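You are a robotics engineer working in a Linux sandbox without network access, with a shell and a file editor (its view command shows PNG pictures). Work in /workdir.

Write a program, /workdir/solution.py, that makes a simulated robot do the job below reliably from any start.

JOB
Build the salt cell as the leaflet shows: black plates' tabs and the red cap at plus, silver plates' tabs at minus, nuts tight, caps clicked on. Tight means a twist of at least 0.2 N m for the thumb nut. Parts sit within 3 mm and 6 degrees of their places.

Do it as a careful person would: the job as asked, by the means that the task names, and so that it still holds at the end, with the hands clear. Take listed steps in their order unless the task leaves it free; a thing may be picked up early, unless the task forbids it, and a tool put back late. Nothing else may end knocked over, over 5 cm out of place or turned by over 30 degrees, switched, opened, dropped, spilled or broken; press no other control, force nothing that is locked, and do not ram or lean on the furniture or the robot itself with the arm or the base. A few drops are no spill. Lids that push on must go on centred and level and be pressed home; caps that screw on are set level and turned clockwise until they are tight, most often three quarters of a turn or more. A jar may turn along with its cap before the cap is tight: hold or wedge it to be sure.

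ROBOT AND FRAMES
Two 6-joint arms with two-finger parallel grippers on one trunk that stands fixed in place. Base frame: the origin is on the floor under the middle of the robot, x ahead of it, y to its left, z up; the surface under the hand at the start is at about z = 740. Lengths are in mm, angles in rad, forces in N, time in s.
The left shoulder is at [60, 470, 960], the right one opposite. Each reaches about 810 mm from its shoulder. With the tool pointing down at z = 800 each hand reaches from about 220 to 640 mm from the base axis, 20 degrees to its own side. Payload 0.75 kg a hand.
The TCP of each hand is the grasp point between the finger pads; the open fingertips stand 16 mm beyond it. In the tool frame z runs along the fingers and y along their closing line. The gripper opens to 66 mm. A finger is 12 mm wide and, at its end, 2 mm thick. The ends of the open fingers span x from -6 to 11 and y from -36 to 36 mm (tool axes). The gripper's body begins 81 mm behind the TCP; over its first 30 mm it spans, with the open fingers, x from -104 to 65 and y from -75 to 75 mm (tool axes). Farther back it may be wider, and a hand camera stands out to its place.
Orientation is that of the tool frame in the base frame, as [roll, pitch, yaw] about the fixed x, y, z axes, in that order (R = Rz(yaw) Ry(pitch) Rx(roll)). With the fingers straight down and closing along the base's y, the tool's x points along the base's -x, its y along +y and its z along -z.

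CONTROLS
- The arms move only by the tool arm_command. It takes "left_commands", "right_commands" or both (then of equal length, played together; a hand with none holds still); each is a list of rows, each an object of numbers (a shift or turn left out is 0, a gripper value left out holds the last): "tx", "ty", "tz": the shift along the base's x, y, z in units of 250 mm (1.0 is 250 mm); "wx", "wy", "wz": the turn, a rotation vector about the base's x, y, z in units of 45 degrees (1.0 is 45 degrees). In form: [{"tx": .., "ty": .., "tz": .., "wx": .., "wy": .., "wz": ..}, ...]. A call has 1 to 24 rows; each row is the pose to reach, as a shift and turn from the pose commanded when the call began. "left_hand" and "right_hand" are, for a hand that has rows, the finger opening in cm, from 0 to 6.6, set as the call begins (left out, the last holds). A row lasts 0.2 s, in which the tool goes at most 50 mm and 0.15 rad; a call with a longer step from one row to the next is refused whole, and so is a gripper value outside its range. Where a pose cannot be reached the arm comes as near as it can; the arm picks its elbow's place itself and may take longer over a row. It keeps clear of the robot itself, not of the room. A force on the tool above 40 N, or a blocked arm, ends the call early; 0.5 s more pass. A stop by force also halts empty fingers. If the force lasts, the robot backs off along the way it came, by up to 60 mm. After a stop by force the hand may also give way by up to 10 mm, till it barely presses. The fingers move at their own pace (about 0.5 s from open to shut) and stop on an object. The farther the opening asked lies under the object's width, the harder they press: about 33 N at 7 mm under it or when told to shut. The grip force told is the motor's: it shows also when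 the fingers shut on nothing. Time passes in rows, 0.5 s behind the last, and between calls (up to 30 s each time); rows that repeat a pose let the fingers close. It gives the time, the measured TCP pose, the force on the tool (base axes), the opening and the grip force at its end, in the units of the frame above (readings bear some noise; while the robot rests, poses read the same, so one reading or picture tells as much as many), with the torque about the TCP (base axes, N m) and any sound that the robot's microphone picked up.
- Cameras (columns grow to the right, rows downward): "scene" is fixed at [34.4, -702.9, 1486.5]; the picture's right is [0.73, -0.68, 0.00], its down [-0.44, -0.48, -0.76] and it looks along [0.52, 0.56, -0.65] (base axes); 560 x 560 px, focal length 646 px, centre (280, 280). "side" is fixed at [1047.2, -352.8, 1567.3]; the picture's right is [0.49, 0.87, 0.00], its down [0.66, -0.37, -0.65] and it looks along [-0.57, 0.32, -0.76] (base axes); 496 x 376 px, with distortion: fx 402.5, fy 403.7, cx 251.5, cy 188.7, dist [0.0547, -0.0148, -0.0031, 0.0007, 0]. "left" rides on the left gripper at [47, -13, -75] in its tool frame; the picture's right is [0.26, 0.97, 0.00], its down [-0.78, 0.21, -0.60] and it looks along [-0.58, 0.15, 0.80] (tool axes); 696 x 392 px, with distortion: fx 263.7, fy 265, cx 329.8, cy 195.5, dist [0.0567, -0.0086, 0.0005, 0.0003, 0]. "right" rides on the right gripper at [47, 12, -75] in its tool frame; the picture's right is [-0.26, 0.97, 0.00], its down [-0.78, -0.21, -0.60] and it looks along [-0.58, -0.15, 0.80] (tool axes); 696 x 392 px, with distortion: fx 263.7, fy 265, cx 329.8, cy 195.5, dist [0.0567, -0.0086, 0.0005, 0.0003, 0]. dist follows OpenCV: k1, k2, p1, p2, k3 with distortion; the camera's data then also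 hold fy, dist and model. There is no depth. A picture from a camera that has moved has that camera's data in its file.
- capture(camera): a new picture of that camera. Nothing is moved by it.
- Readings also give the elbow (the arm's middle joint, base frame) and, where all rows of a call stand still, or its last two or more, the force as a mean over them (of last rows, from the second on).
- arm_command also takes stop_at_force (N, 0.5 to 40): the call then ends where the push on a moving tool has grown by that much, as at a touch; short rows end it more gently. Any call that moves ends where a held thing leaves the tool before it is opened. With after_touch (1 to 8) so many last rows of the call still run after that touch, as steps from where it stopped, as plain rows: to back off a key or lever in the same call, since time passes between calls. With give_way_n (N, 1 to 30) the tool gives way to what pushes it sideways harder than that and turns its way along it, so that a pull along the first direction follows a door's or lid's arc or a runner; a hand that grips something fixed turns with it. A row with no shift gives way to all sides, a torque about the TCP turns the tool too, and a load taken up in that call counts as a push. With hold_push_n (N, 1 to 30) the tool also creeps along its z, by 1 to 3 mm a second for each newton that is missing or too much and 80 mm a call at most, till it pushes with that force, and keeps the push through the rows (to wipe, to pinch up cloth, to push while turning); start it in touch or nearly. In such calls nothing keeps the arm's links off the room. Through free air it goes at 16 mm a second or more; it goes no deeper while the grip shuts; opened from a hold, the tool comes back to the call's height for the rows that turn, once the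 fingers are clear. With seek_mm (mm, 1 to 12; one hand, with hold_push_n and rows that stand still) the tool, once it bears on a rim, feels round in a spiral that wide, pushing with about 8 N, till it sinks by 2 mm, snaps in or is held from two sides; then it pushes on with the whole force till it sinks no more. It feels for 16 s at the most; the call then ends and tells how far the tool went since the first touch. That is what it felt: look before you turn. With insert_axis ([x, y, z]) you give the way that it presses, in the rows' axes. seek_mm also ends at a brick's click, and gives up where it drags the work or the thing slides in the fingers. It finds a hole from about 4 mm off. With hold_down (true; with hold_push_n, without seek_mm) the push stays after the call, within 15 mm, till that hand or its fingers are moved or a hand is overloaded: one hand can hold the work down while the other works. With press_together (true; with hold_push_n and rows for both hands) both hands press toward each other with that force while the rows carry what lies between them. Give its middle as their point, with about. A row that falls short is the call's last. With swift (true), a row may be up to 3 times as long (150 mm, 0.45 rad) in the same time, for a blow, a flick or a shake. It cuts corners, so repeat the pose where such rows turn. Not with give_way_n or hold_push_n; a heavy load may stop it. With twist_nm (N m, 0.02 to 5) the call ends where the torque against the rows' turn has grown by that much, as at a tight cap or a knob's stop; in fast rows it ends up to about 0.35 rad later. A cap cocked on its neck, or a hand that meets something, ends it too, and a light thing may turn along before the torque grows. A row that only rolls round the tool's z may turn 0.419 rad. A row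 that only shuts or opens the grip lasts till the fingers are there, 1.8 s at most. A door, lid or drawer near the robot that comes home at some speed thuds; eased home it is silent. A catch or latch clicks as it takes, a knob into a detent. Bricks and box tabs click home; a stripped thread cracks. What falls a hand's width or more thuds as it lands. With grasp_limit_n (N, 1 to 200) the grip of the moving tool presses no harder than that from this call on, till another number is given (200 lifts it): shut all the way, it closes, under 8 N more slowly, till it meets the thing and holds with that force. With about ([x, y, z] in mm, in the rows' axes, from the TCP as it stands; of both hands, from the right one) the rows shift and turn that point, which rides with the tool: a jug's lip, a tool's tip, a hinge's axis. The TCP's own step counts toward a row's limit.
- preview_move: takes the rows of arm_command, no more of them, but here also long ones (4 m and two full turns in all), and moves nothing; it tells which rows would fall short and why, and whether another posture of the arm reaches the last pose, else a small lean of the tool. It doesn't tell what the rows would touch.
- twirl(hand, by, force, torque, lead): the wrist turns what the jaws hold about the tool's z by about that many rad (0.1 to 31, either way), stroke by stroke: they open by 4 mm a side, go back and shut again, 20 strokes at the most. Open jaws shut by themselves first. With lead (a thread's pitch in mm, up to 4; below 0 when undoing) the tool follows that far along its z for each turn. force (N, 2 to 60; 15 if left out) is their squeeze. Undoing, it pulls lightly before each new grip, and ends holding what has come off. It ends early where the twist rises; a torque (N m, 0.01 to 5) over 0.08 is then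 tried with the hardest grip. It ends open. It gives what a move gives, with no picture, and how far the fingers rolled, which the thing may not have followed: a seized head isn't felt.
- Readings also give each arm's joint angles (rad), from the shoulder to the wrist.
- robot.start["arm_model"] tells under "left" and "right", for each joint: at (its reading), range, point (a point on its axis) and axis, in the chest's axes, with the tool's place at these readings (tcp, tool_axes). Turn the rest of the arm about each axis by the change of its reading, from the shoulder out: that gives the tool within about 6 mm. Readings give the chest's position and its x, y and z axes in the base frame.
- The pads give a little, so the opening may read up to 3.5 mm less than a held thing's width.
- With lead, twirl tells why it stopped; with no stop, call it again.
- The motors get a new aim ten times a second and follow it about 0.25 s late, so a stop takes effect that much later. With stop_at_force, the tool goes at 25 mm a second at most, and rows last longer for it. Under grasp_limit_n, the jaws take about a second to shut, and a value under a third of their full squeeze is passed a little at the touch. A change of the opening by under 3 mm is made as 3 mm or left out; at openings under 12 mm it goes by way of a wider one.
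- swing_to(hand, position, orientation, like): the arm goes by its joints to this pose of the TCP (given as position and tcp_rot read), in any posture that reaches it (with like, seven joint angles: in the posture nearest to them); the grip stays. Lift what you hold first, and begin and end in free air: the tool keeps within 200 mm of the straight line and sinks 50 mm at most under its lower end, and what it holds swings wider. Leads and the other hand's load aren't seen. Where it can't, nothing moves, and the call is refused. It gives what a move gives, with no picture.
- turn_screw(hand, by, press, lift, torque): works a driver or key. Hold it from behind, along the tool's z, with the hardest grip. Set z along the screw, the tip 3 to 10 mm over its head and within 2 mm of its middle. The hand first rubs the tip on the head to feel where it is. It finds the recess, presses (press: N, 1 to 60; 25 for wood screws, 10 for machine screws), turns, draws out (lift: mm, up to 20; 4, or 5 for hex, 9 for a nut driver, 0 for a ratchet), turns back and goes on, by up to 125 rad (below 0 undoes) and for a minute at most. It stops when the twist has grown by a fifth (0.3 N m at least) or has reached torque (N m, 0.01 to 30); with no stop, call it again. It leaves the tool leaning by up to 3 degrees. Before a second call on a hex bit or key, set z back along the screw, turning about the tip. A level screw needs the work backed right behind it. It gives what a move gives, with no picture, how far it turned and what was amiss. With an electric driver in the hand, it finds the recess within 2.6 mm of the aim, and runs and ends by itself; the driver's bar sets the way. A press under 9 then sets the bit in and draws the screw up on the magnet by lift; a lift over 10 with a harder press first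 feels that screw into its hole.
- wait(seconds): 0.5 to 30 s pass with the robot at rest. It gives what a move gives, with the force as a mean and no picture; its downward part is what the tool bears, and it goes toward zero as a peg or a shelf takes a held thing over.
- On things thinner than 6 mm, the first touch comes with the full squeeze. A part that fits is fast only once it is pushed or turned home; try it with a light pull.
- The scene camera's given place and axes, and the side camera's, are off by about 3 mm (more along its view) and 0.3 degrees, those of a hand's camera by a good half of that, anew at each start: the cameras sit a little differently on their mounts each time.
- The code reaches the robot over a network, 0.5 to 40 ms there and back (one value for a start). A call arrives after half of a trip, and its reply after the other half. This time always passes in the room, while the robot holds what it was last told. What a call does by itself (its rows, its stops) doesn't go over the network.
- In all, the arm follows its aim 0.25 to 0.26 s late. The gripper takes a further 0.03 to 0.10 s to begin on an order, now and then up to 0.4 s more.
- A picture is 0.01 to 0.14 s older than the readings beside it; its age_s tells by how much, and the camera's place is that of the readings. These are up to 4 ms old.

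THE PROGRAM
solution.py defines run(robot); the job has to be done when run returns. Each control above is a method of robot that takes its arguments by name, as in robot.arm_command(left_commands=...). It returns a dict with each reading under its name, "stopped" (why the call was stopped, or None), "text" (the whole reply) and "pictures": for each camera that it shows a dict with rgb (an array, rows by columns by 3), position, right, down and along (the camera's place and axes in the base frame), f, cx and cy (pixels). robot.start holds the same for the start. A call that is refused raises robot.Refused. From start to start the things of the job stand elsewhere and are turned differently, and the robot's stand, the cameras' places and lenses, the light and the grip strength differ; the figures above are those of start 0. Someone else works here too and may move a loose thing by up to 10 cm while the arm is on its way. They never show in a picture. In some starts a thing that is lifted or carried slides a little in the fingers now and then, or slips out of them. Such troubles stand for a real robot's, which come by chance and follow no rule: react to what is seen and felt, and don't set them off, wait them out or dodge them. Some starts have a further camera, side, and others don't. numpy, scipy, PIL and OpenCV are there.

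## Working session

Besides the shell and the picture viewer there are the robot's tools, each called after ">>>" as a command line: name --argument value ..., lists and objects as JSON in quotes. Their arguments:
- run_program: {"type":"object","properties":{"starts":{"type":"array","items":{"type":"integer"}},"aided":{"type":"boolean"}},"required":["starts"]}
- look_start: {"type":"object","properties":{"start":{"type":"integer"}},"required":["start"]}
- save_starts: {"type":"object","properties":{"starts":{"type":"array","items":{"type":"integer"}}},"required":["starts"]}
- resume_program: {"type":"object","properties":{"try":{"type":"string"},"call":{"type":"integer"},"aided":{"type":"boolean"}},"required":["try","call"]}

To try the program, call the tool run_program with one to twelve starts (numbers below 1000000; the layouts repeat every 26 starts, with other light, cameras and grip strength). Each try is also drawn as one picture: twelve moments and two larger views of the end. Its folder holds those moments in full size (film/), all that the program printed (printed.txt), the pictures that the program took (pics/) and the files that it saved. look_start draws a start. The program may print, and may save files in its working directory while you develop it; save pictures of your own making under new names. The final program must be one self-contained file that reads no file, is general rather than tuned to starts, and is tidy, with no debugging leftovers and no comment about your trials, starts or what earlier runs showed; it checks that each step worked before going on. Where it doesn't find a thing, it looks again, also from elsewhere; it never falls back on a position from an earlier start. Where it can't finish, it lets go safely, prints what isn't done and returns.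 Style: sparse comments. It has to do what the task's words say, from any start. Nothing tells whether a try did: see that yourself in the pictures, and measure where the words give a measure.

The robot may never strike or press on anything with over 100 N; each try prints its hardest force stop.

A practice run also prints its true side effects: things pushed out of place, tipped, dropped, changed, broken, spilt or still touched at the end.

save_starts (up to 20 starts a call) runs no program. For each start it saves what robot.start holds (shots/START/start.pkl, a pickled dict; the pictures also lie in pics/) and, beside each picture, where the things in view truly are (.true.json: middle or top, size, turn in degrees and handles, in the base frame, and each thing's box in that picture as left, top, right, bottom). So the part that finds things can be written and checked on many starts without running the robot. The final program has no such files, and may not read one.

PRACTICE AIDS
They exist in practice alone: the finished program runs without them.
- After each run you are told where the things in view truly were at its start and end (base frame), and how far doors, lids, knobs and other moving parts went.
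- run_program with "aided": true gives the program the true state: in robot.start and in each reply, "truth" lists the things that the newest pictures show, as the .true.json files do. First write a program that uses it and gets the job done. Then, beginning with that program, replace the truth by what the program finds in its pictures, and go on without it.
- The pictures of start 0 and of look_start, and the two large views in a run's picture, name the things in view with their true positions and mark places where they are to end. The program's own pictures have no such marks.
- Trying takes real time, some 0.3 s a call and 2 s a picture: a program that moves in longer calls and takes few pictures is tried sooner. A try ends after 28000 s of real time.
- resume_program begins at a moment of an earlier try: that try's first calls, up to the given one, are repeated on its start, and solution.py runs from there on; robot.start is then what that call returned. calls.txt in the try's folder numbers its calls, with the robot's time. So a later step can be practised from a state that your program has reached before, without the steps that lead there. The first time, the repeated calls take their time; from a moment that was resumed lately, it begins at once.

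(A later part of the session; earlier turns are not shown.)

```bash
cd /workdir/dev; ls; wc -l src/*; cat mk.sh; cat src/a_geo* src/b_shape*
```

```text
an2.py
an3.py
an4.py
an5.py
an6.py
an7.py
an8.py
an9.py
ba0.pkl
ba0.py
ba1.pkl
ba1.py
ba2.py
cells.pkl
det.pkl
devlib.py
devrun.py
e2.py
e3.py
eng.py
hid.py
hid2.py
hp.py
kin0.py
lay.py
mk.sh
o0.txt
o22.txt
off.py
old
p1.py
p2.py
p3.py
p4.py
p5.py
p6.py
p7.py
p8.py
pall.sh
pnp0.py
res.npy
rough.py
rp.py
s1.py
s2.py
s3.py
s4.py
s5.py
s6.py
s7.py
s8.py
src
t1.py
t10.py
t11.py
t12.py
t13.py
t14.py
t15.py
t16.py
t2.py
t3.py
t4.py
t5.py
t6.py
t7.py
t8.py
t9.py
tile.py
tl.py
u.py
x1.py
x10.py
x11.py
x12.py
x13.py
x14.py
x2.py
x3.py
x4.py
x5.py
x6.py
x7.py
x8.py
x9.py
xh.py
xh2.py
xlib.py
   89 src/a_geo.py
  180 src/b_shape.py
  220 src/c_view.py
  119 src/d_world.py
  202 src/e_arm.py
  173 src/e_arm2.py
  219 src/f_find.py
  131 src/g_plan.py
  139 src/h_task.py
   73 src/i_build.py
 1545 total
#!/bin/sh
cd /workdir/dev; cat src/*.py devlib.py devrun.py "$@" > /workdir/solution.py; python -m py_compile /workdir/solution.py
"""Builds the salt cell with two soft arms, guided by model fits in the hand cameras' pictures.

Lengths are in mm, poses are 4x4 matrices in the base frame, twists are (shift, turn).
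"""
from collections import namedtuple
from functools import cache
from itertools import product

import cv2
import numpy as np
from numpy.linalg import inv, norm
from scipy.spatial.transform import Rotation

TABLE = 740.0
DEG = np.pi / 180
UP = np.array([0.0, 0.0, 1.0])
TWIST_SCALE = np.array([1, 1, 1, 100, 100, 100])  # weighs a turn by what it does 100 mm away


class Trouble(Exception):
    """A step that did not work out."""


class Lost(Trouble):
    """A part is not where it was thought to be."""


# ---------------------------------------------------------------- geometry

def rot_x(a):
    c, s = np.cos(a), np.sin(a)
    return np.array([[1, 0, 0], [0, c, -s], [0, s, c]])


def rot_y(a):
    c, s = np.cos(a), np.sin(a)
    return np.array([[c, 0, s], [0, 1, 0], [-s, 0, c]])


def rot_z(a):
    c, s = np.cos(a), np.sin(a)
    return np.array([[c, -s, 0], [s, c, 0], [0, 0, 1]])


def rot_of(vector):
    return cv2.Rodrigues(np.array(vector, float))[0]


def vector_of(R):
    return Rotation.from_matrix(R).as_rotvec()


def frame(p=(0, 0, 0), R=np.eye(3)):
    T = np.eye(4)
    T[:3, :3], T[:3, 3] = R, p
    return T


def carry(T, points):
    return np.asarray(points, float) @ T[:3, :3].T + T[:3, 3]


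def shifted(T, by):
    return frame(T[:3, 3] + by, T[:3, :3])


def twisted(T, twist):
    return frame(T[:3, 3] + twist[:3], rot_of(twist[3:]) @ T[:3, :3])


def twist_between(A, B):
    return np.r_[B[:3, 3] - A[:3, 3], vector_of(B[:3, :3] @ A[:3, :3].T)]


def heading(v):
    return np.arctan2(v[1], v[0])


def wrapped(a, period=2 * np.pi):
    return (a + period / 2) % period - period / 2


def unit(v):
    return v / (norm(v, axis=-1, keepdims=True) + 1e-12)


def spread(shift, turn):
    """Covariance of a twist from standard deviations in mm and degrees."""
    return np.diag(np.r_[np.ones(3) * shift, np.ones(3) * turn * DEG] ** 2 + 1e-12)


# ---------------------------------------------------------------- shapes

# Red minus green, blue minus green and log brightness, relative to the table's colour; then their spreads.
COLOURS = {
    'wood': (0.22, -0.24, -0.15, 0.09, 0.10, 0.40),
    'teal': (-0.50, 0.17, -0.35, 0.18, 0.10, 0.50),
    'white': (-0.03, 0.07, 0.25, 0.05, 0.07, 0.22),
    'rod': (-0.03, 0.05, 0.10, 0.08, 0.08, 0.30),
    'brass': (0.12, -0.52, -0.35, 0.16, 0.22, 0.50),
    'black': (-0.04, 0.11, -0.90, 0.10, 0.12, 0.40),
    'silver': (-0.08, 0.14, 0.05, 0.04, 0.05, 0.30),
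    'blue': (-0.41, 0.53, -0.05, 0.16, 0.18, 0.45),
    'yellow': (0.14, -0.58, -0.05, 0.10, 0.22, 0.40),
    'red': (0.85, 0.02, -0.45, 0.30, 0.12, 0.45),
    'jet': (0.0, 0.05, -1.35, 0.10, 0.10, 0.33),
}
MATERIALS = list(COLOURS)
PALETTE = np.array([COLOURS[m] for m in MATERIALS])


class Solid:
    """An upright box or cylinder, with upright holes (x, y, radius). Only `edges` are looked for."""

    def __init__(self, material, x, y, z, rounded=False, holes=(), edges='top side'):
        self.material = MATERIALS.index(material)
        self.lo, self.hi = np.array([x, y, z], float).T
        self.rounded, self.holes, self.edges = rounded, holes, edges
        self.middle = (self.lo + self.hi) / 2
        self.radius = (self.hi[0] - self.lo[0]) / 2

    def hit(self, origin, rays):
        """Distance along each ray to this solid, infinite for a miss."""
        with np.errstate(divide='ignore', invalid='ignore'):
            a, b = (self.lo - origin) / rays, (self.hi - origin) / rays
            near, far = np.minimum(a, b), np.maximum(a, b)
            enter, leave = near.max(1), far.min(1)
            if self.rounded:
                first, last = self._circle(origin, rays, self.middle[:2], self.radius)
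                enter, leave = np.maximum(near[:, 2], first), np.minimum(far[:, 2], last)
            for x, y, radius in self.holes:
                first, last = self._circle(origin, rays, (x, y), radius)
                enter = np.where((first < enter) & (enter < last), last, enter)
            return np.where((enter < leave) & (enter > 0), enter, np.inf)

    def distance(self, points):
        """How far each point lies outside this solid; below zero inside it."""
        beyond = abs(points - self.middle) - (self.hi - self.middle)
        if self.rounded:
            beyond = np.stack([norm((points - self.middle)[..., :2], axis=-1) - self.radius, beyond[..., 2]], -1)
        return norm(np.maximum(beyond, 0), axis=-1) + np.minimum(beyond.max(-1), 0)

    @staticmethod
    def _circle(origin, rays, centre, radius):
        o, d = origin[:2] - centre, rays[:, :2]
        a, b = (d * d).sum(1), d @ o
        root = np.sqrt(b * b - a * (o @ o - radius ** 2))
        return (-b - root) / a, (-b + root) / a

    def outline(self, eye):
        """Rows of point, tangent and a direction that leads off the face, for the edges seen from `eye`."""
        rows = []

        def line(a, b, out):
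            count = int(max(2, min(norm(b - a) / 2, 30)))
            for k in (np.arange(count) + 0.5) / count:
                rows.append(np.r_[a + (b - a) * (0.06 + 0.88 * k), unit(b - a), out])

        def circle(x, y, z, radius, sign, count, axial=0):
            for a in np.arange(count) * 2 * np.pi / count:
                c, s = np.cos(a), np.sin(a)
                rows.append([x + radius * c, y + radius * s, z, -s, c, 0, sign * c, sign * s, axial])

        above = eye[2] > self.middle[2]
        z0, z1 = (self.lo[2], self.hi[2]) if above else (self.hi[2], self.lo[2])
        if 'top' in self.edges:
            for x, y, radius in self.holes:
                circle(x, y, z1, radius, -1, 20)
        if self.rounded:
            if 'top' in self.edges:
                circle(*self.middle[:2], z1, self.radius, 1, int(12 + 3 * self.radius))
            for name, z, axial in (('mouth', self.lo[2], -1), ('crown', self.hi[2], 1)):
                if name in self.edges:
                    circle(*self.middle[:2], z, self.radius, 1, int(12 + 3 * self.radius), axial)
            away = eye[:2] - self.middle[:2]
            if 'side' in self.edges and norm(away) > self.radius:
                for sign in (-1, 1):
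                    out = rot_z(heading(away) + sign * np.arccos(self.radius / norm(away)))[:, 0]
                    foot = np.r_[self.middle[:2], 0] + out * self.radius
                    line(foot + z0 * UP, foot + z1 * UP, out)
        else:
            corners = np.array([[x, y, 0] for x, y in zip(
                (self.lo[0], self.hi[0], self.hi[0], self.lo[0]), (self.lo[1], self.lo[1], self.hi[1], self.hi[1]))])
            for a, b in zip(corners, np.roll(corners, -1, 0)):
                out = np.cross(unit(b - a), UP)
                facing = out @ (eye - a) > 0
                if 'top' in self.edges and not (facing and 'foot' in self.edges):
                    line(a + z1 * UP, b + z1 * UP, out)
                elif facing and 'foot' in self.edges:
                    line(a + z0 * UP, b + z0 * UP, np.sign(z0 - z1) * UP)
        return np.array(rows, float).reshape(-1, 9)


def box(material, x, y, z, **more):
    return Solid(material, x, y, z, **more)


def cylinder(material, x, y, radius, z, **more):
    return Solid(material, (x - radius, x + radius), (y - radius, y + radius), z, rounded=True, **more)


def plate(material, side):
    return [box(material, (-24.9, 24.9), (-65, 64.9), (0, 2), holes=[(0, -40, 3.7), (0, 40, 3.7)], edges='top foot'),
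            box(material, sorted((side * 11.2, side * 24.9)), (60, 86.8), (0, 2), edges='top foot')]


def cap(material):
    return [cylinder(material, 0, 0, CAP_RADIUS, (0, 16.2), edges='side mouth'),
            cylinder(material, 0, 0, 7.5, (16.2, 17.5), edges='side'),
            cylinder(material, 0, 0, 6.5, (17.5, 18.8), edges='side'),
            cylinder(material, 0, 0, 5.4, (18.8, CAP_LENGTH), edges='side crown')]


# Each frame stands on the thing's underside. The cell's y leads from between the rods to its head, its x to plus.
SIDES = (-1, 1)
ROD_Y, ROD_TOP, BOSS_TOP = 40, 90, 28
POST_X, POST_Y, POST_TOP, HEAD_TOP = 21, 121, 71, 58
CAP_RADIUS, CAP_LENGTH = 8, 20.1
RACK_TOP, RACK_PITCH = 14, 80
SHAPES = {
    'jig': [box('wood', (-59.9, 59.9), (-94.5, 159.8), (0, 8), edges='top foot'),
            box('wood', (-11, 11), (-116.4, 181.7), (0, 8), edges='top foot'),
            box('wood', (-20, 20), (-79, -71), (8, 18), edges=''),
            *[box('wood', sorted((s * 25, s * 33)), (-67, -37), (8, 18), edges='') for s in SIDES],
            *[box('wood', sorted((s * 40, s * 48)), (96, 128), (8, 18), edges='') for s in SIDES]],
    'cell': [box('teal', (-23.9, 23.9), (-70, 95), (8, 19.2), edges='top foot'),
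             box('teal', (-38.9, 38.9), (91.4, 133.2), (8, HEAD_TOP), edges='top'),
             *[box('white', sorted((s * 12.8, s * 29.2)), (93.6, 110), (HEAD_TOP, HEAD_TOP + 0.1)) for s in SIDES],
             *[cylinder('brass', s * POST_X, POST_Y, 2.9, (HEAD_TOP, POST_TOP)) for s in SIDES],
             *[cylinder('teal', 0, s * ROD_Y, 9, (19.2, BOSS_TOP), edges='') for s in SIDES],
             *[cylinder('rod', 0, s * ROD_Y, 3.05, (BOSS_TOP, ROD_TOP - 0.8)) for s in SIDES]],
    'black plate': plate('black', 1),
    'silver plate': plate('silver', -1),
    'bar': [box('blue', (-14, 14), (-60, 60), (0, 8), holes=[(0, -40, 3.6), (0, 40, 3.6)], edges='top foot')],
    'ring': [cylinder('white', 0, 0, 9.0, (0, 8), holes=[(0, 0, 3.5)], edges='top')],
    'nut': [cylinder('yellow', 0, 0, 13, (0, 15), holes=[(0, 0, 3.1)], edges='top')],
    'red cap': cap('red'),
    'black cap': cap('jet'),
    'site': [box('wood', (-42, 42), (-200, 95), (-1, 1), edges='')],
    'rack': [box('wood', (-117, 117), (-56, 56), (0, 5), edges=''),
             *[box('wood', (-117, 117), sorted((s * 48, s * 56)), (0, RACK_TOP - 0.1), edges='') for s in SIDES]],
}

# How many there are, the width between the pads, the opening to come down with, the pinched spot, that spot's height over
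# the fingertips, how freely it turns in the grip about its own axes, and the turn (degrees) that leaves it the same.
Part = namedtuple('Part', 'count width opening spot bite play symmetry')
PARTS = {
    'black plate': Part(3, 50, 66, (0, -33, 1), 4.3, (1, 0.5, 0.5), 360),
    'silver plate': Part(2, 50, 66, (0, -33, 1), 4.3, (1, 0.5, 0.5), 360),
    'bar': Part(1, 28, 46, (0, -33, 4), 4.0, (1, 0.5, 0.5), 180),
    'ring': Part(8, 17, 34, (0, 0, 4), 3.7, (0.3, 0.1, 0), 12),
    'nut': Part(2, 24, 42, (0, 0, 9), 5.5, (0.3, 0.1, 0), 12),
    'red cap': Part(1, 16, 34, (0, 0, 11), 5.5, (1, 0.3, 0), 12),
    'black cap': Part(1, 16, 34, (0, 0, 11), 5.5, (1, 0.3, 0), 12),
}


def resting(kind, x, y, yaw, level):
    if 'cap' in kind:
        R = rot_z(yaw) @ rot_x(-np.pi / 2)
        return frame(np.array([x, y, level + CAP_RADIUS]) - R[:, 2] * CAP_LENGTH / 2, R)
    return frame((x, y, level), rot_z(yaw))


def lying(kind, shift, turn):
    """The doubt, in its own axes, about a thing that rests on a level face."""
    if 'cap' in kind:
        return spread([shift, 0.1, shift], [0.1, turn, 0])
    return spread([shift, shift, 0.1], [0.05, 0.05, turn * (kind not in ('ring', 'nut'))])
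```

```bash
cd /workdir/dev; cat src/c_view* src/d_world*
```

```text
# ---------------------------------------------------------------- pictures

# One finger in the tool frame, y counted outward from its pad: the tip, the waist and the knuckle.
FINGER_TIP = np.array([[-2.3, 0.2, 16], [7.9, 0.2, 16], [7.5, 2.1, 16], [-2.3, 2.1, 16]])
FINGER_WAIST = np.array([[-17.8, 4.3, -30], [17.2, 4.3, -30], [17.2, 21.2, -30], [-17.8, 21.2, -30]])
FINGER_KNUCKLE = np.array([[17, 2, -30], [20, 22, -32], [25, 42, -48], [29, 2, -48], [29, 42, -62],
                           [-26, 4, -62], [-26, 42, -62], [-18, 4, -30]])
RIMMED = [MATERIALS.index('white'), MATERIALS.index('yellow')]  # these show a rim even against their own flank


def colour_features(rgb):
    light = rgb.mean(-1) + 0.15
    return np.stack([(rgb[..., 0] - rgb[..., 1]) / light, (rgb[..., 2] - rgb[..., 1]) / light,
                     np.log(np.maximum(light, 0.05) / 1.15)], -1)


def strangeness(features, material):
    """How many spreads a colour lies from a material's."""
    row = PALETTE[MATERIALS.index(material) if isinstance(material, str) else material]
    return norm((features - row[..., :3]) / row[..., 3:], axis=-1)


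class View:
    """A picture taken from the pose `camera`. A hand's view also has the camera's mount and the opening."""

    def __init__(self, picture, camera, mount=None, opening=None):
        self.rgb = np.asarray(picture['rgb'], np.float32)
        self.focal = np.array([picture['f'], picture.get('fy', picture['f'])], float)
        self.centre = np.array([picture['cx'], picture['cy']], float)
        self.lens = np.array(picture.get('dist', np.zeros(5)), float)
        self.camera = camera
        self.image = None
        self.free = np.zeros(self.rgb.shape[:2], np.uint8)
        self.free[3:-3, 3:-3] = 1
        if mount is not None:
            self.mask_fingers(mount, opening)

    def pixels(self, points, camera=None):
        p = carry(inv(self.camera if camera is None else camera), points)
        x, y = np.moveaxis(np.clip(p[..., :2] / np.maximum(p[..., 2:], 1), -1.9, 1.9), -1, 0)
        k1, k2, p1, p2, k3 = self.lens
        r2 = x * x + y * y
        scale = 1 + r2 * (k1 + r2 * (k2 + r2 * k3))
        bent = [x * scale + 2 * p1 * x * y + p2 * (r2 + 2 * x * x), y * scale + p1 * (r2 + 2 * y * y) + 2 * p2 * x * y]
        return np.where(p[..., 2:] > 5, np.stack(bent, -1) * self.focal + self.centre, -99)

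    def rays(self, pixels):
        flat = (np.asarray(pixels, float).reshape(-1, 1, 2) - self.centre) / self.focal
        flat = cv2.undistortPoints(flat, np.eye(3), self.lens)[:, 0]
        return unit(np.c_[flat, np.ones(len(flat))] @ self.camera[:3, :3].T)

    def ground(self, pixels, z):
        rays, eye = self.rays(pixels), self.camera[:3, 3]
        return eye + rays * ((z - eye[2]) / np.minimum(rays[:, 2], -1e-3))[:, None]

    def mask_fingers(self, mount, opening):
        for side in SIDES:
            for part in (np.r_[FINGER_TIP, FINGER_WAIST], FINGER_KNUCKLE):
                points = (part + [0, opening / 2, 0]) * [1, side, 1]
                p = carry(inv(mount), points)
                hull = cv2.convexHull((p[:, :2] / np.maximum(p[:, 2:], 4)).astype(np.float32))[:, 0]
                rim = np.concatenate([np.linspace(a, b, 30) for a, b in zip(hull, np.roll(hull, -1, 0))])
                rim = np.round(self.pixels(np.c_[rim, np.ones(len(rim))] * 50, np.eye(4))).astype(np.int32)
                cv2.fillPoly(self.free, [rim], 0)
                cv2.polylines(self.free, [rim], True, 0, 5)

    @staticmethod
    def sample(image, pixels, interpolation=cv2.INTER_LINEAR):
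        flat = np.asarray(pixels, np.float32).reshape(-1, 2)
        grid = np.pad(flat, ((0, -len(flat) % 512 or 512), (0, 0))).reshape(-1, 512, 2)
        values = cv2.remap(image, grid[..., 0].copy(), grid[..., 1].copy(), interpolation)
        return values.reshape(-1, *image.shape[2:])[:len(flat)].reshape(np.shape(pixels)[:-1] + image.shape[2:])

    def visible(self, pixels):
        return self.sample(self.free, pixels, cv2.INTER_NEAREST) > 0

    def covers(self, points, camera=None):
        """Whether each point is in view and near enough for a small part to be told."""
        camera = self.camera if camera is None else camera
        return self.visible(self.pixels(points, camera)) & (norm(points - camera[:3, 3], axis=-1) < 430)

    def oddness(self, points, material):
        """How many spreads the colour at a good third of these points lies from a material's."""
        pixels = self.pixels(points)
        odd = strangeness(colour_features(self.sample(self.image, pixels)), material)[self.visible(pixels)]
        return np.percentile(odd, 35) if len(odd) else np.inf

    def shows(self, solids, pose):
        spots = np.concatenate([np.linspace(solid.lo, solid.hi, 5) for solid in solids])
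        return self.visible(self.pixels(carry(pose, spots))).any()

    def table_colour(self):
        x, y = np.meshgrid(np.arange(270, 720, 6.0), np.arange(-600, 450, 6.0))
        pixels = self.pixels(np.stack([x, y, np.full_like(x, TABLE)], -1).reshape(-1, 3))
        seen = self.sample(self.rgb, pixels[self.visible(pixels)])
        seen = seen[(np.ptp(seen, axis=1) < 0.3 * seen.mean(1)) & (seen.mean(1) > 70)]
        return np.percentile(seen, 60, axis=0) if len(seen) > 200 else None

    def balance(self, white):
        self.image = (self.rgb / white).astype(np.float32)

    def cast(self, bodies, rays):
        """Distance and material of what each ray meets first. A body is a pair of solids and their pose."""
        depth, material = np.full(len(rays), np.inf), np.full(len(rays), -1)
        for solids, pose in bodies:
            origin, local = carry(inv(pose), self.camera[:3, 3]), rays @ pose[:3, :3]
            for solid in solids:
                distance = solid.hit(origin, local)
                nearer = distance < depth
                depth[nearer], material[nearer] = distance[nearer], solid.material
        return depth, material

    def model_edges(self, bodies, masked=True):
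        """The bodies' edges that should show: point, pixel, outward normal, pixels per mm, material, body."""
        eye = self.camera[:3, 3]
        rows = [np.zeros((0, 11))]
        for index, (solids, pose) in enumerate(bodies):
            R = pose[:3, :3]
            for solid in solids:
                o = solid.outline(carry(inv(pose), eye))
                rows.append(np.c_[carry(pose, o[:, :3]), o[:, 3:6] @ R.T, o[:, 6:] @ R.T,
                                  np.tile([solid.material, index], (len(o), 1))])
        rows = np.concatenate(rows)
        rows = rows[self.visible(self.pixels(rows[:, :3])) | (not masked)]
        points, tangents, outward = rows[:, :3], rows[:, 3:6], rows[:, 6:9]
        material, owner = rows[:, 9].astype(int), rows[:, 10].astype(int)
        pixels = self.pixels(points)
        slopes = np.stack([(self.pixels(points + step) - pixels) * 20 for step in np.eye(3) / 20], -1)
        normals = unit(np.einsum('nij,nj->ni', slopes, tangents))[:, ::-1] * [1, -1]
        gain = np.einsum('ni,nij->nj', normals, slopes)
        sign = np.sign((gain * outward).sum(1))[:, None]
        normals, gain = normals * sign, gain * sign
        keep = np.ones(len(rows), bool)
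        if len(rows):
            distance = norm(points - eye, axis=1)
            depth, inside = self.cast(bodies, self.rays(pixels - 1.2 * normals))
            behind, outside = self.cast(bodies, self.rays(pixels + 1.2 * normals))
            keep = (inside == material) & (abs(depth - distance) < 4) & (behind > distance - 2.5)
            keep &= (outside != material) | np.isin(material, RIMMED) & (behind < distance + 6)
        return [a[keep] for a in (points, pixels, normals, gain, material, owner)]

    def picture_edges(self, pixels, normals, material, reach):
        """The three best steps in colour along each normal: their offsets in pixels and their weights."""
        steps = np.arange(-int(reach.max()) - 2.5, int(reach.max()) + 2.6, 0.5)
        line = pixels[:, None] + steps[:, None] * normals[:, None]
        along = (normals[:, ::-1] * [1, -1])[:, None]
        rgb = sum(self.sample(self.image, line + k * along) for k in (-1, 0, 1)) / 3
        free = self.visible(line)
        change = rgb[:, 2:] - rgb[:, :-2]
        change = (change[:, 2:] + 2 * change[:, 1:-1] + change[:, :-2])[:, 2:-2] / 4
        grey = change.mean(-1, keepdims=True)
        size = norm(grey + 2 * (change - grey), axis=-1)
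        before, at, after = size[:, :-2], size[:, 1:-1], size[:, 2:]
        offsets = steps[5:-5] + 0.25 * np.clip((after - before) / (2 * at - before - after + 1e-6), -1, 1)
        odd = strangeness(colour_features(rgb), material[:, None])
        inner, outer = odd[:, 1:-9], odd[:, 9:-1]
        weight = (at >= before) & (at > after) & (abs(offsets) < reach[:, None]) & free[:, 1:-9] & free[:, 9:-1]
        weight = weight * at ** 2 / (at ** 2 + 0.07 ** 2) / (1 + (inner / 3) ** 4) / (1 + np.exp(np.clip(2 * (inner - outer), -9, 9)))
        best = np.argsort(-weight, axis=1)[:, :3]
        return np.take_along_axis(offsets, best, 1), np.take_along_axis(weight, best, 1)

    def fit(self, bodies, basis, guess=0):
        """Lays the bodies' edges on the picture's.

        basis[0] turns standard normal unknowns into the camera's twist, basis[1:] into the bodies'.
        Gives the unknowns, their covariance, and for each body its edges sought and found.
        """
        first = [self.camera] + [pose for _, pose in bodies]
        ones = np.eye(basis.shape[2])
        total, belief, information = np.zeros(len(ones)) + guess, ones, 0 * ones
        sought = found = np.zeros(len(bodies))
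        for number in range(3):
            poses = [twisted(pose, twist) for pose, twist in zip(first, basis @ total)]
            self.camera = poses[0]
            points, pixels, normals, gain, material, owner = self.model_edges(
                [(solids, pose) for (solids, _), pose in zip(bodies, poses[1:])])
            if len(points) < 6:
                break
            J = -np.c_[gain, np.cross(points - poses[0][:3, 3], gain)] @ basis[0]
            for index in np.unique(owner):
                own = owner == index
                J[own] += np.c_[gain[own], np.cross(points[own] - poses[index + 1][:3, 3], gain[own])] @ basis[index + 1]
            scatter = np.sqrt(((J @ belief) * J).sum(1))
            reach = np.clip(2.5 * scatter + 2, 3, 30)
            offsets, weights = self.picture_edges(pixels, normals, material, reach)
            step, information, agreed = agree(J, offsets, weights, total, belief, reach)
            total = total + step
            belief = inv(ones + information / (30 if number == 0 else 1))
            sought, found = np.bincount(owner, minlength=len(bodies)), np.bincount(owner, agreed, len(bodies))
        self.camera = first[0]
        return total, inv(ones + information), sought, found


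def agree(J, offsets, weights, total, belief, reach):
    """The step that most edge candidates agree on, the information they give, and each edge's support."""
    def support(steps, width):
        miss = offsets - (steps @ J.T)[..., None]
        return weights * np.exp(-0.5 * (miss / width) ** 2)

    def cost(steps, width):
        return ((total + steps) ** 2).sum(-1) / 2 - np.log(support(steps, width).max(-1) + 0.15).sum(-1) / 3

    starts = np.zeros((1, len(total)))
    if np.percentile(reach, 90) > 6:
        draws = np.random.default_rng(0).standard_normal((300, len(total))) @ np.linalg.cholesky(belief).T
        starts = np.r_[starts, draws[np.argsort(cost(draws, np.maximum(reach / 6, 1)[:, None]))[:4]]]
    results = []
    for step in starts:
        for width in np.geomspace(np.maximum(reach / 4, 1.0), 0.6, 9):
            share = support(step, width[:, None])
            share = share / (share.sum(1, keepdims=True) + 0.08)
            trust = (share * weights).sum(1) / (1.5 * width) ** 2
            target = (share * offsets).sum(1) / (share.sum(1) + 1e-9)
            information = J.T @ (J * trust[:, None])
            step = np.linalg.solve(np.eye(len(total)) + information, J.T @ (trust * target) - total)
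        results.append((cost(step, 0.8), step, information))
    _, step, information = min(results, key=lambda r: r[0])
    return step, information, np.minimum(support(step, 1.0).max(1) * 2.5, 1)


# ---------------------------------------------------------------- what is known of the world

class Thing:
    """A part or a camera. `seat` is its pose on the hand or the cell that carries it, else in the base frame."""

    def __init__(self, kind, seat, carrier=None):
        self.kind, self.seat, self.carrier = kind, seat, carrier
        self.solids = SHAPES.get(kind, [])
        self.low = np.min([solid.lo for solid in self.solids] or [0 * UP], 0)
        self.high = np.max([solid.hi for solid in self.solids] or [0 * UP], 0)
        self.corners = np.stack(np.meshgrid(*zip(self.low, self.high)), -1).reshape(-1, 3)
        self.slots = None
        self.sought, self.match = 0, 0.0

    @property
    def pose(self):
        return self.seat if self.carrier is None else self.carrier.pose @ self.seat

    @property
    def place(self):
        return self.pose[:3, 3]

    def slopes(self, size):
        """Its twist per unit of each of the world's unknowns."""
        if self.carrier is None:
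            H, R = np.zeros((6, size)), np.eye(3)
        else:
            H, R = self.carrier.slopes(size), self.carrier.pose[:3, :3]
            H[:3] += np.cross(H[3:].T, R @ self.seat[:3, 3]).T
        H[:, self.slots] = np.kron(np.eye(2), R)
        return H

    def correct(self, change):
        self.seat = twisted(self.seat, change)


class World:
    """One Kalman filter over the arms' errors, the cameras' mounts and the parts' poses."""

    def __init__(self):
        self.members, self.things = [], []
        self.doubt = np.zeros((0, 0))

    @property
    def cell(self):
        return next((thing for thing in self.things if thing.kind == 'cell'), None)

    def loose(self, kind):
        return [thing for thing in self.things if thing.kind == kind and thing.carrier is None]

    def enrol(self, member, doubt):
        member.slots = slice(len(self.doubt), len(self.doubt) + len(doubt))
        self.doubt = np.pad(self.doubt, (0, len(doubt)))
        self.members.append(member)
        self.reset(member.slots, doubt)
        return member

    def add(self, kind, pose, doubt, carrier=None):
        thing = self.enrol(Thing(kind, pose), doubt)
        self.put(thing, pose, doubt, carrier)
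        self.things.append(thing)
        return thing

    def seeming(self, camera, place):
        """The twist, per unit of each unknown, that a camera's errors put into what it finds on a level face."""
        H, ray = camera.slopes(len(self.doubt)), place - camera.place
        shift = H[:3] + np.cross(H[3:].T, ray).T
        return np.r_[shift - np.outer(ray / ray[2], shift[2]), np.outer(UP, H[5])]

    def discover(self, kind, pose, doubt, camera):
        """Adds a thing whose pose shares the errors of the camera that found it."""
        thing = self.add(kind, pose, doubt)
        link = np.eye(len(self.doubt))
        link[thing.slots] += self.seeming(camera, thing.place)
        self.doubt = link @ self.doubt @ link.T
        return thing

    def reset(self, slots, doubt, kept=0.0):
        self.doubt[slots] *= kept
        self.doubt[:, slots] *= kept
        self.doubt[slots, slots] += doubt

    def put(self, thing, pose, doubt, carrier=None):
        thing.seat, thing.carrier = pose if carrier is None else inv(carrier.pose) @ pose, carrier
        self.blur(thing, doubt, 0.0)

    def blur(self, thing, doubt, kept=1.0):
        """Adds a doubt that is given in the thing's own axes."""
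        turn = np.kron(np.eye(2), thing.seat[:3, :3])
        self.reset(thing.slots, turn @ doubt @ turn.T, kept)

    def observe(self, camera, view, least=0.55, tries=1):
        """Fits the things in view, and learns from it if enough of their edges are found."""
        view.camera = camera.pose
        for thing in self.things:
            thing.sought, thing.match = 0, 0.0
            self.blur(thing, spread([0.03, 0.03, 0], [0, 0, 0.02]))
        seen = [thing for thing in self.things if view.shows(thing.solids, thing.pose)]
        if not seen:
            return False
        root = np.linalg.cholesky(self.doubt + 1e-12 * np.eye(len(self.doubt)))
        basis = np.array([member.slopes(len(root)) for member in (camera, *seen)]) @ root
        _, size, axes = np.linalg.svd((basis * TWIST_SCALE[:, None]).reshape(-1, len(root)), full_matrices=False)
        axes = axes[size > 0.05].T
        for number in range(tries):
            guess = np.random.default_rng(number).standard_normal(axes.shape[1]) * min(number, 1.2)
            unknowns, left, sought, found = view.fit([(thing.solids, thing.pose) for thing in seen], basis @ axes, guess)
            for thing, count, share in zip(seen, sought, found / np.maximum(sought, 12)):
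                thing.sought, thing.match = count, share
            if found.sum() >= max(least * sought.sum(), 15):
                gain = root @ axes
                self.doubt -= gain @ (np.eye(len(left)) - left) @ gain.T
                for member in self.members:
                    member.correct((gain @ unknowns)[member.slots])
                view.camera = camera.pose
                return True
        return False
```

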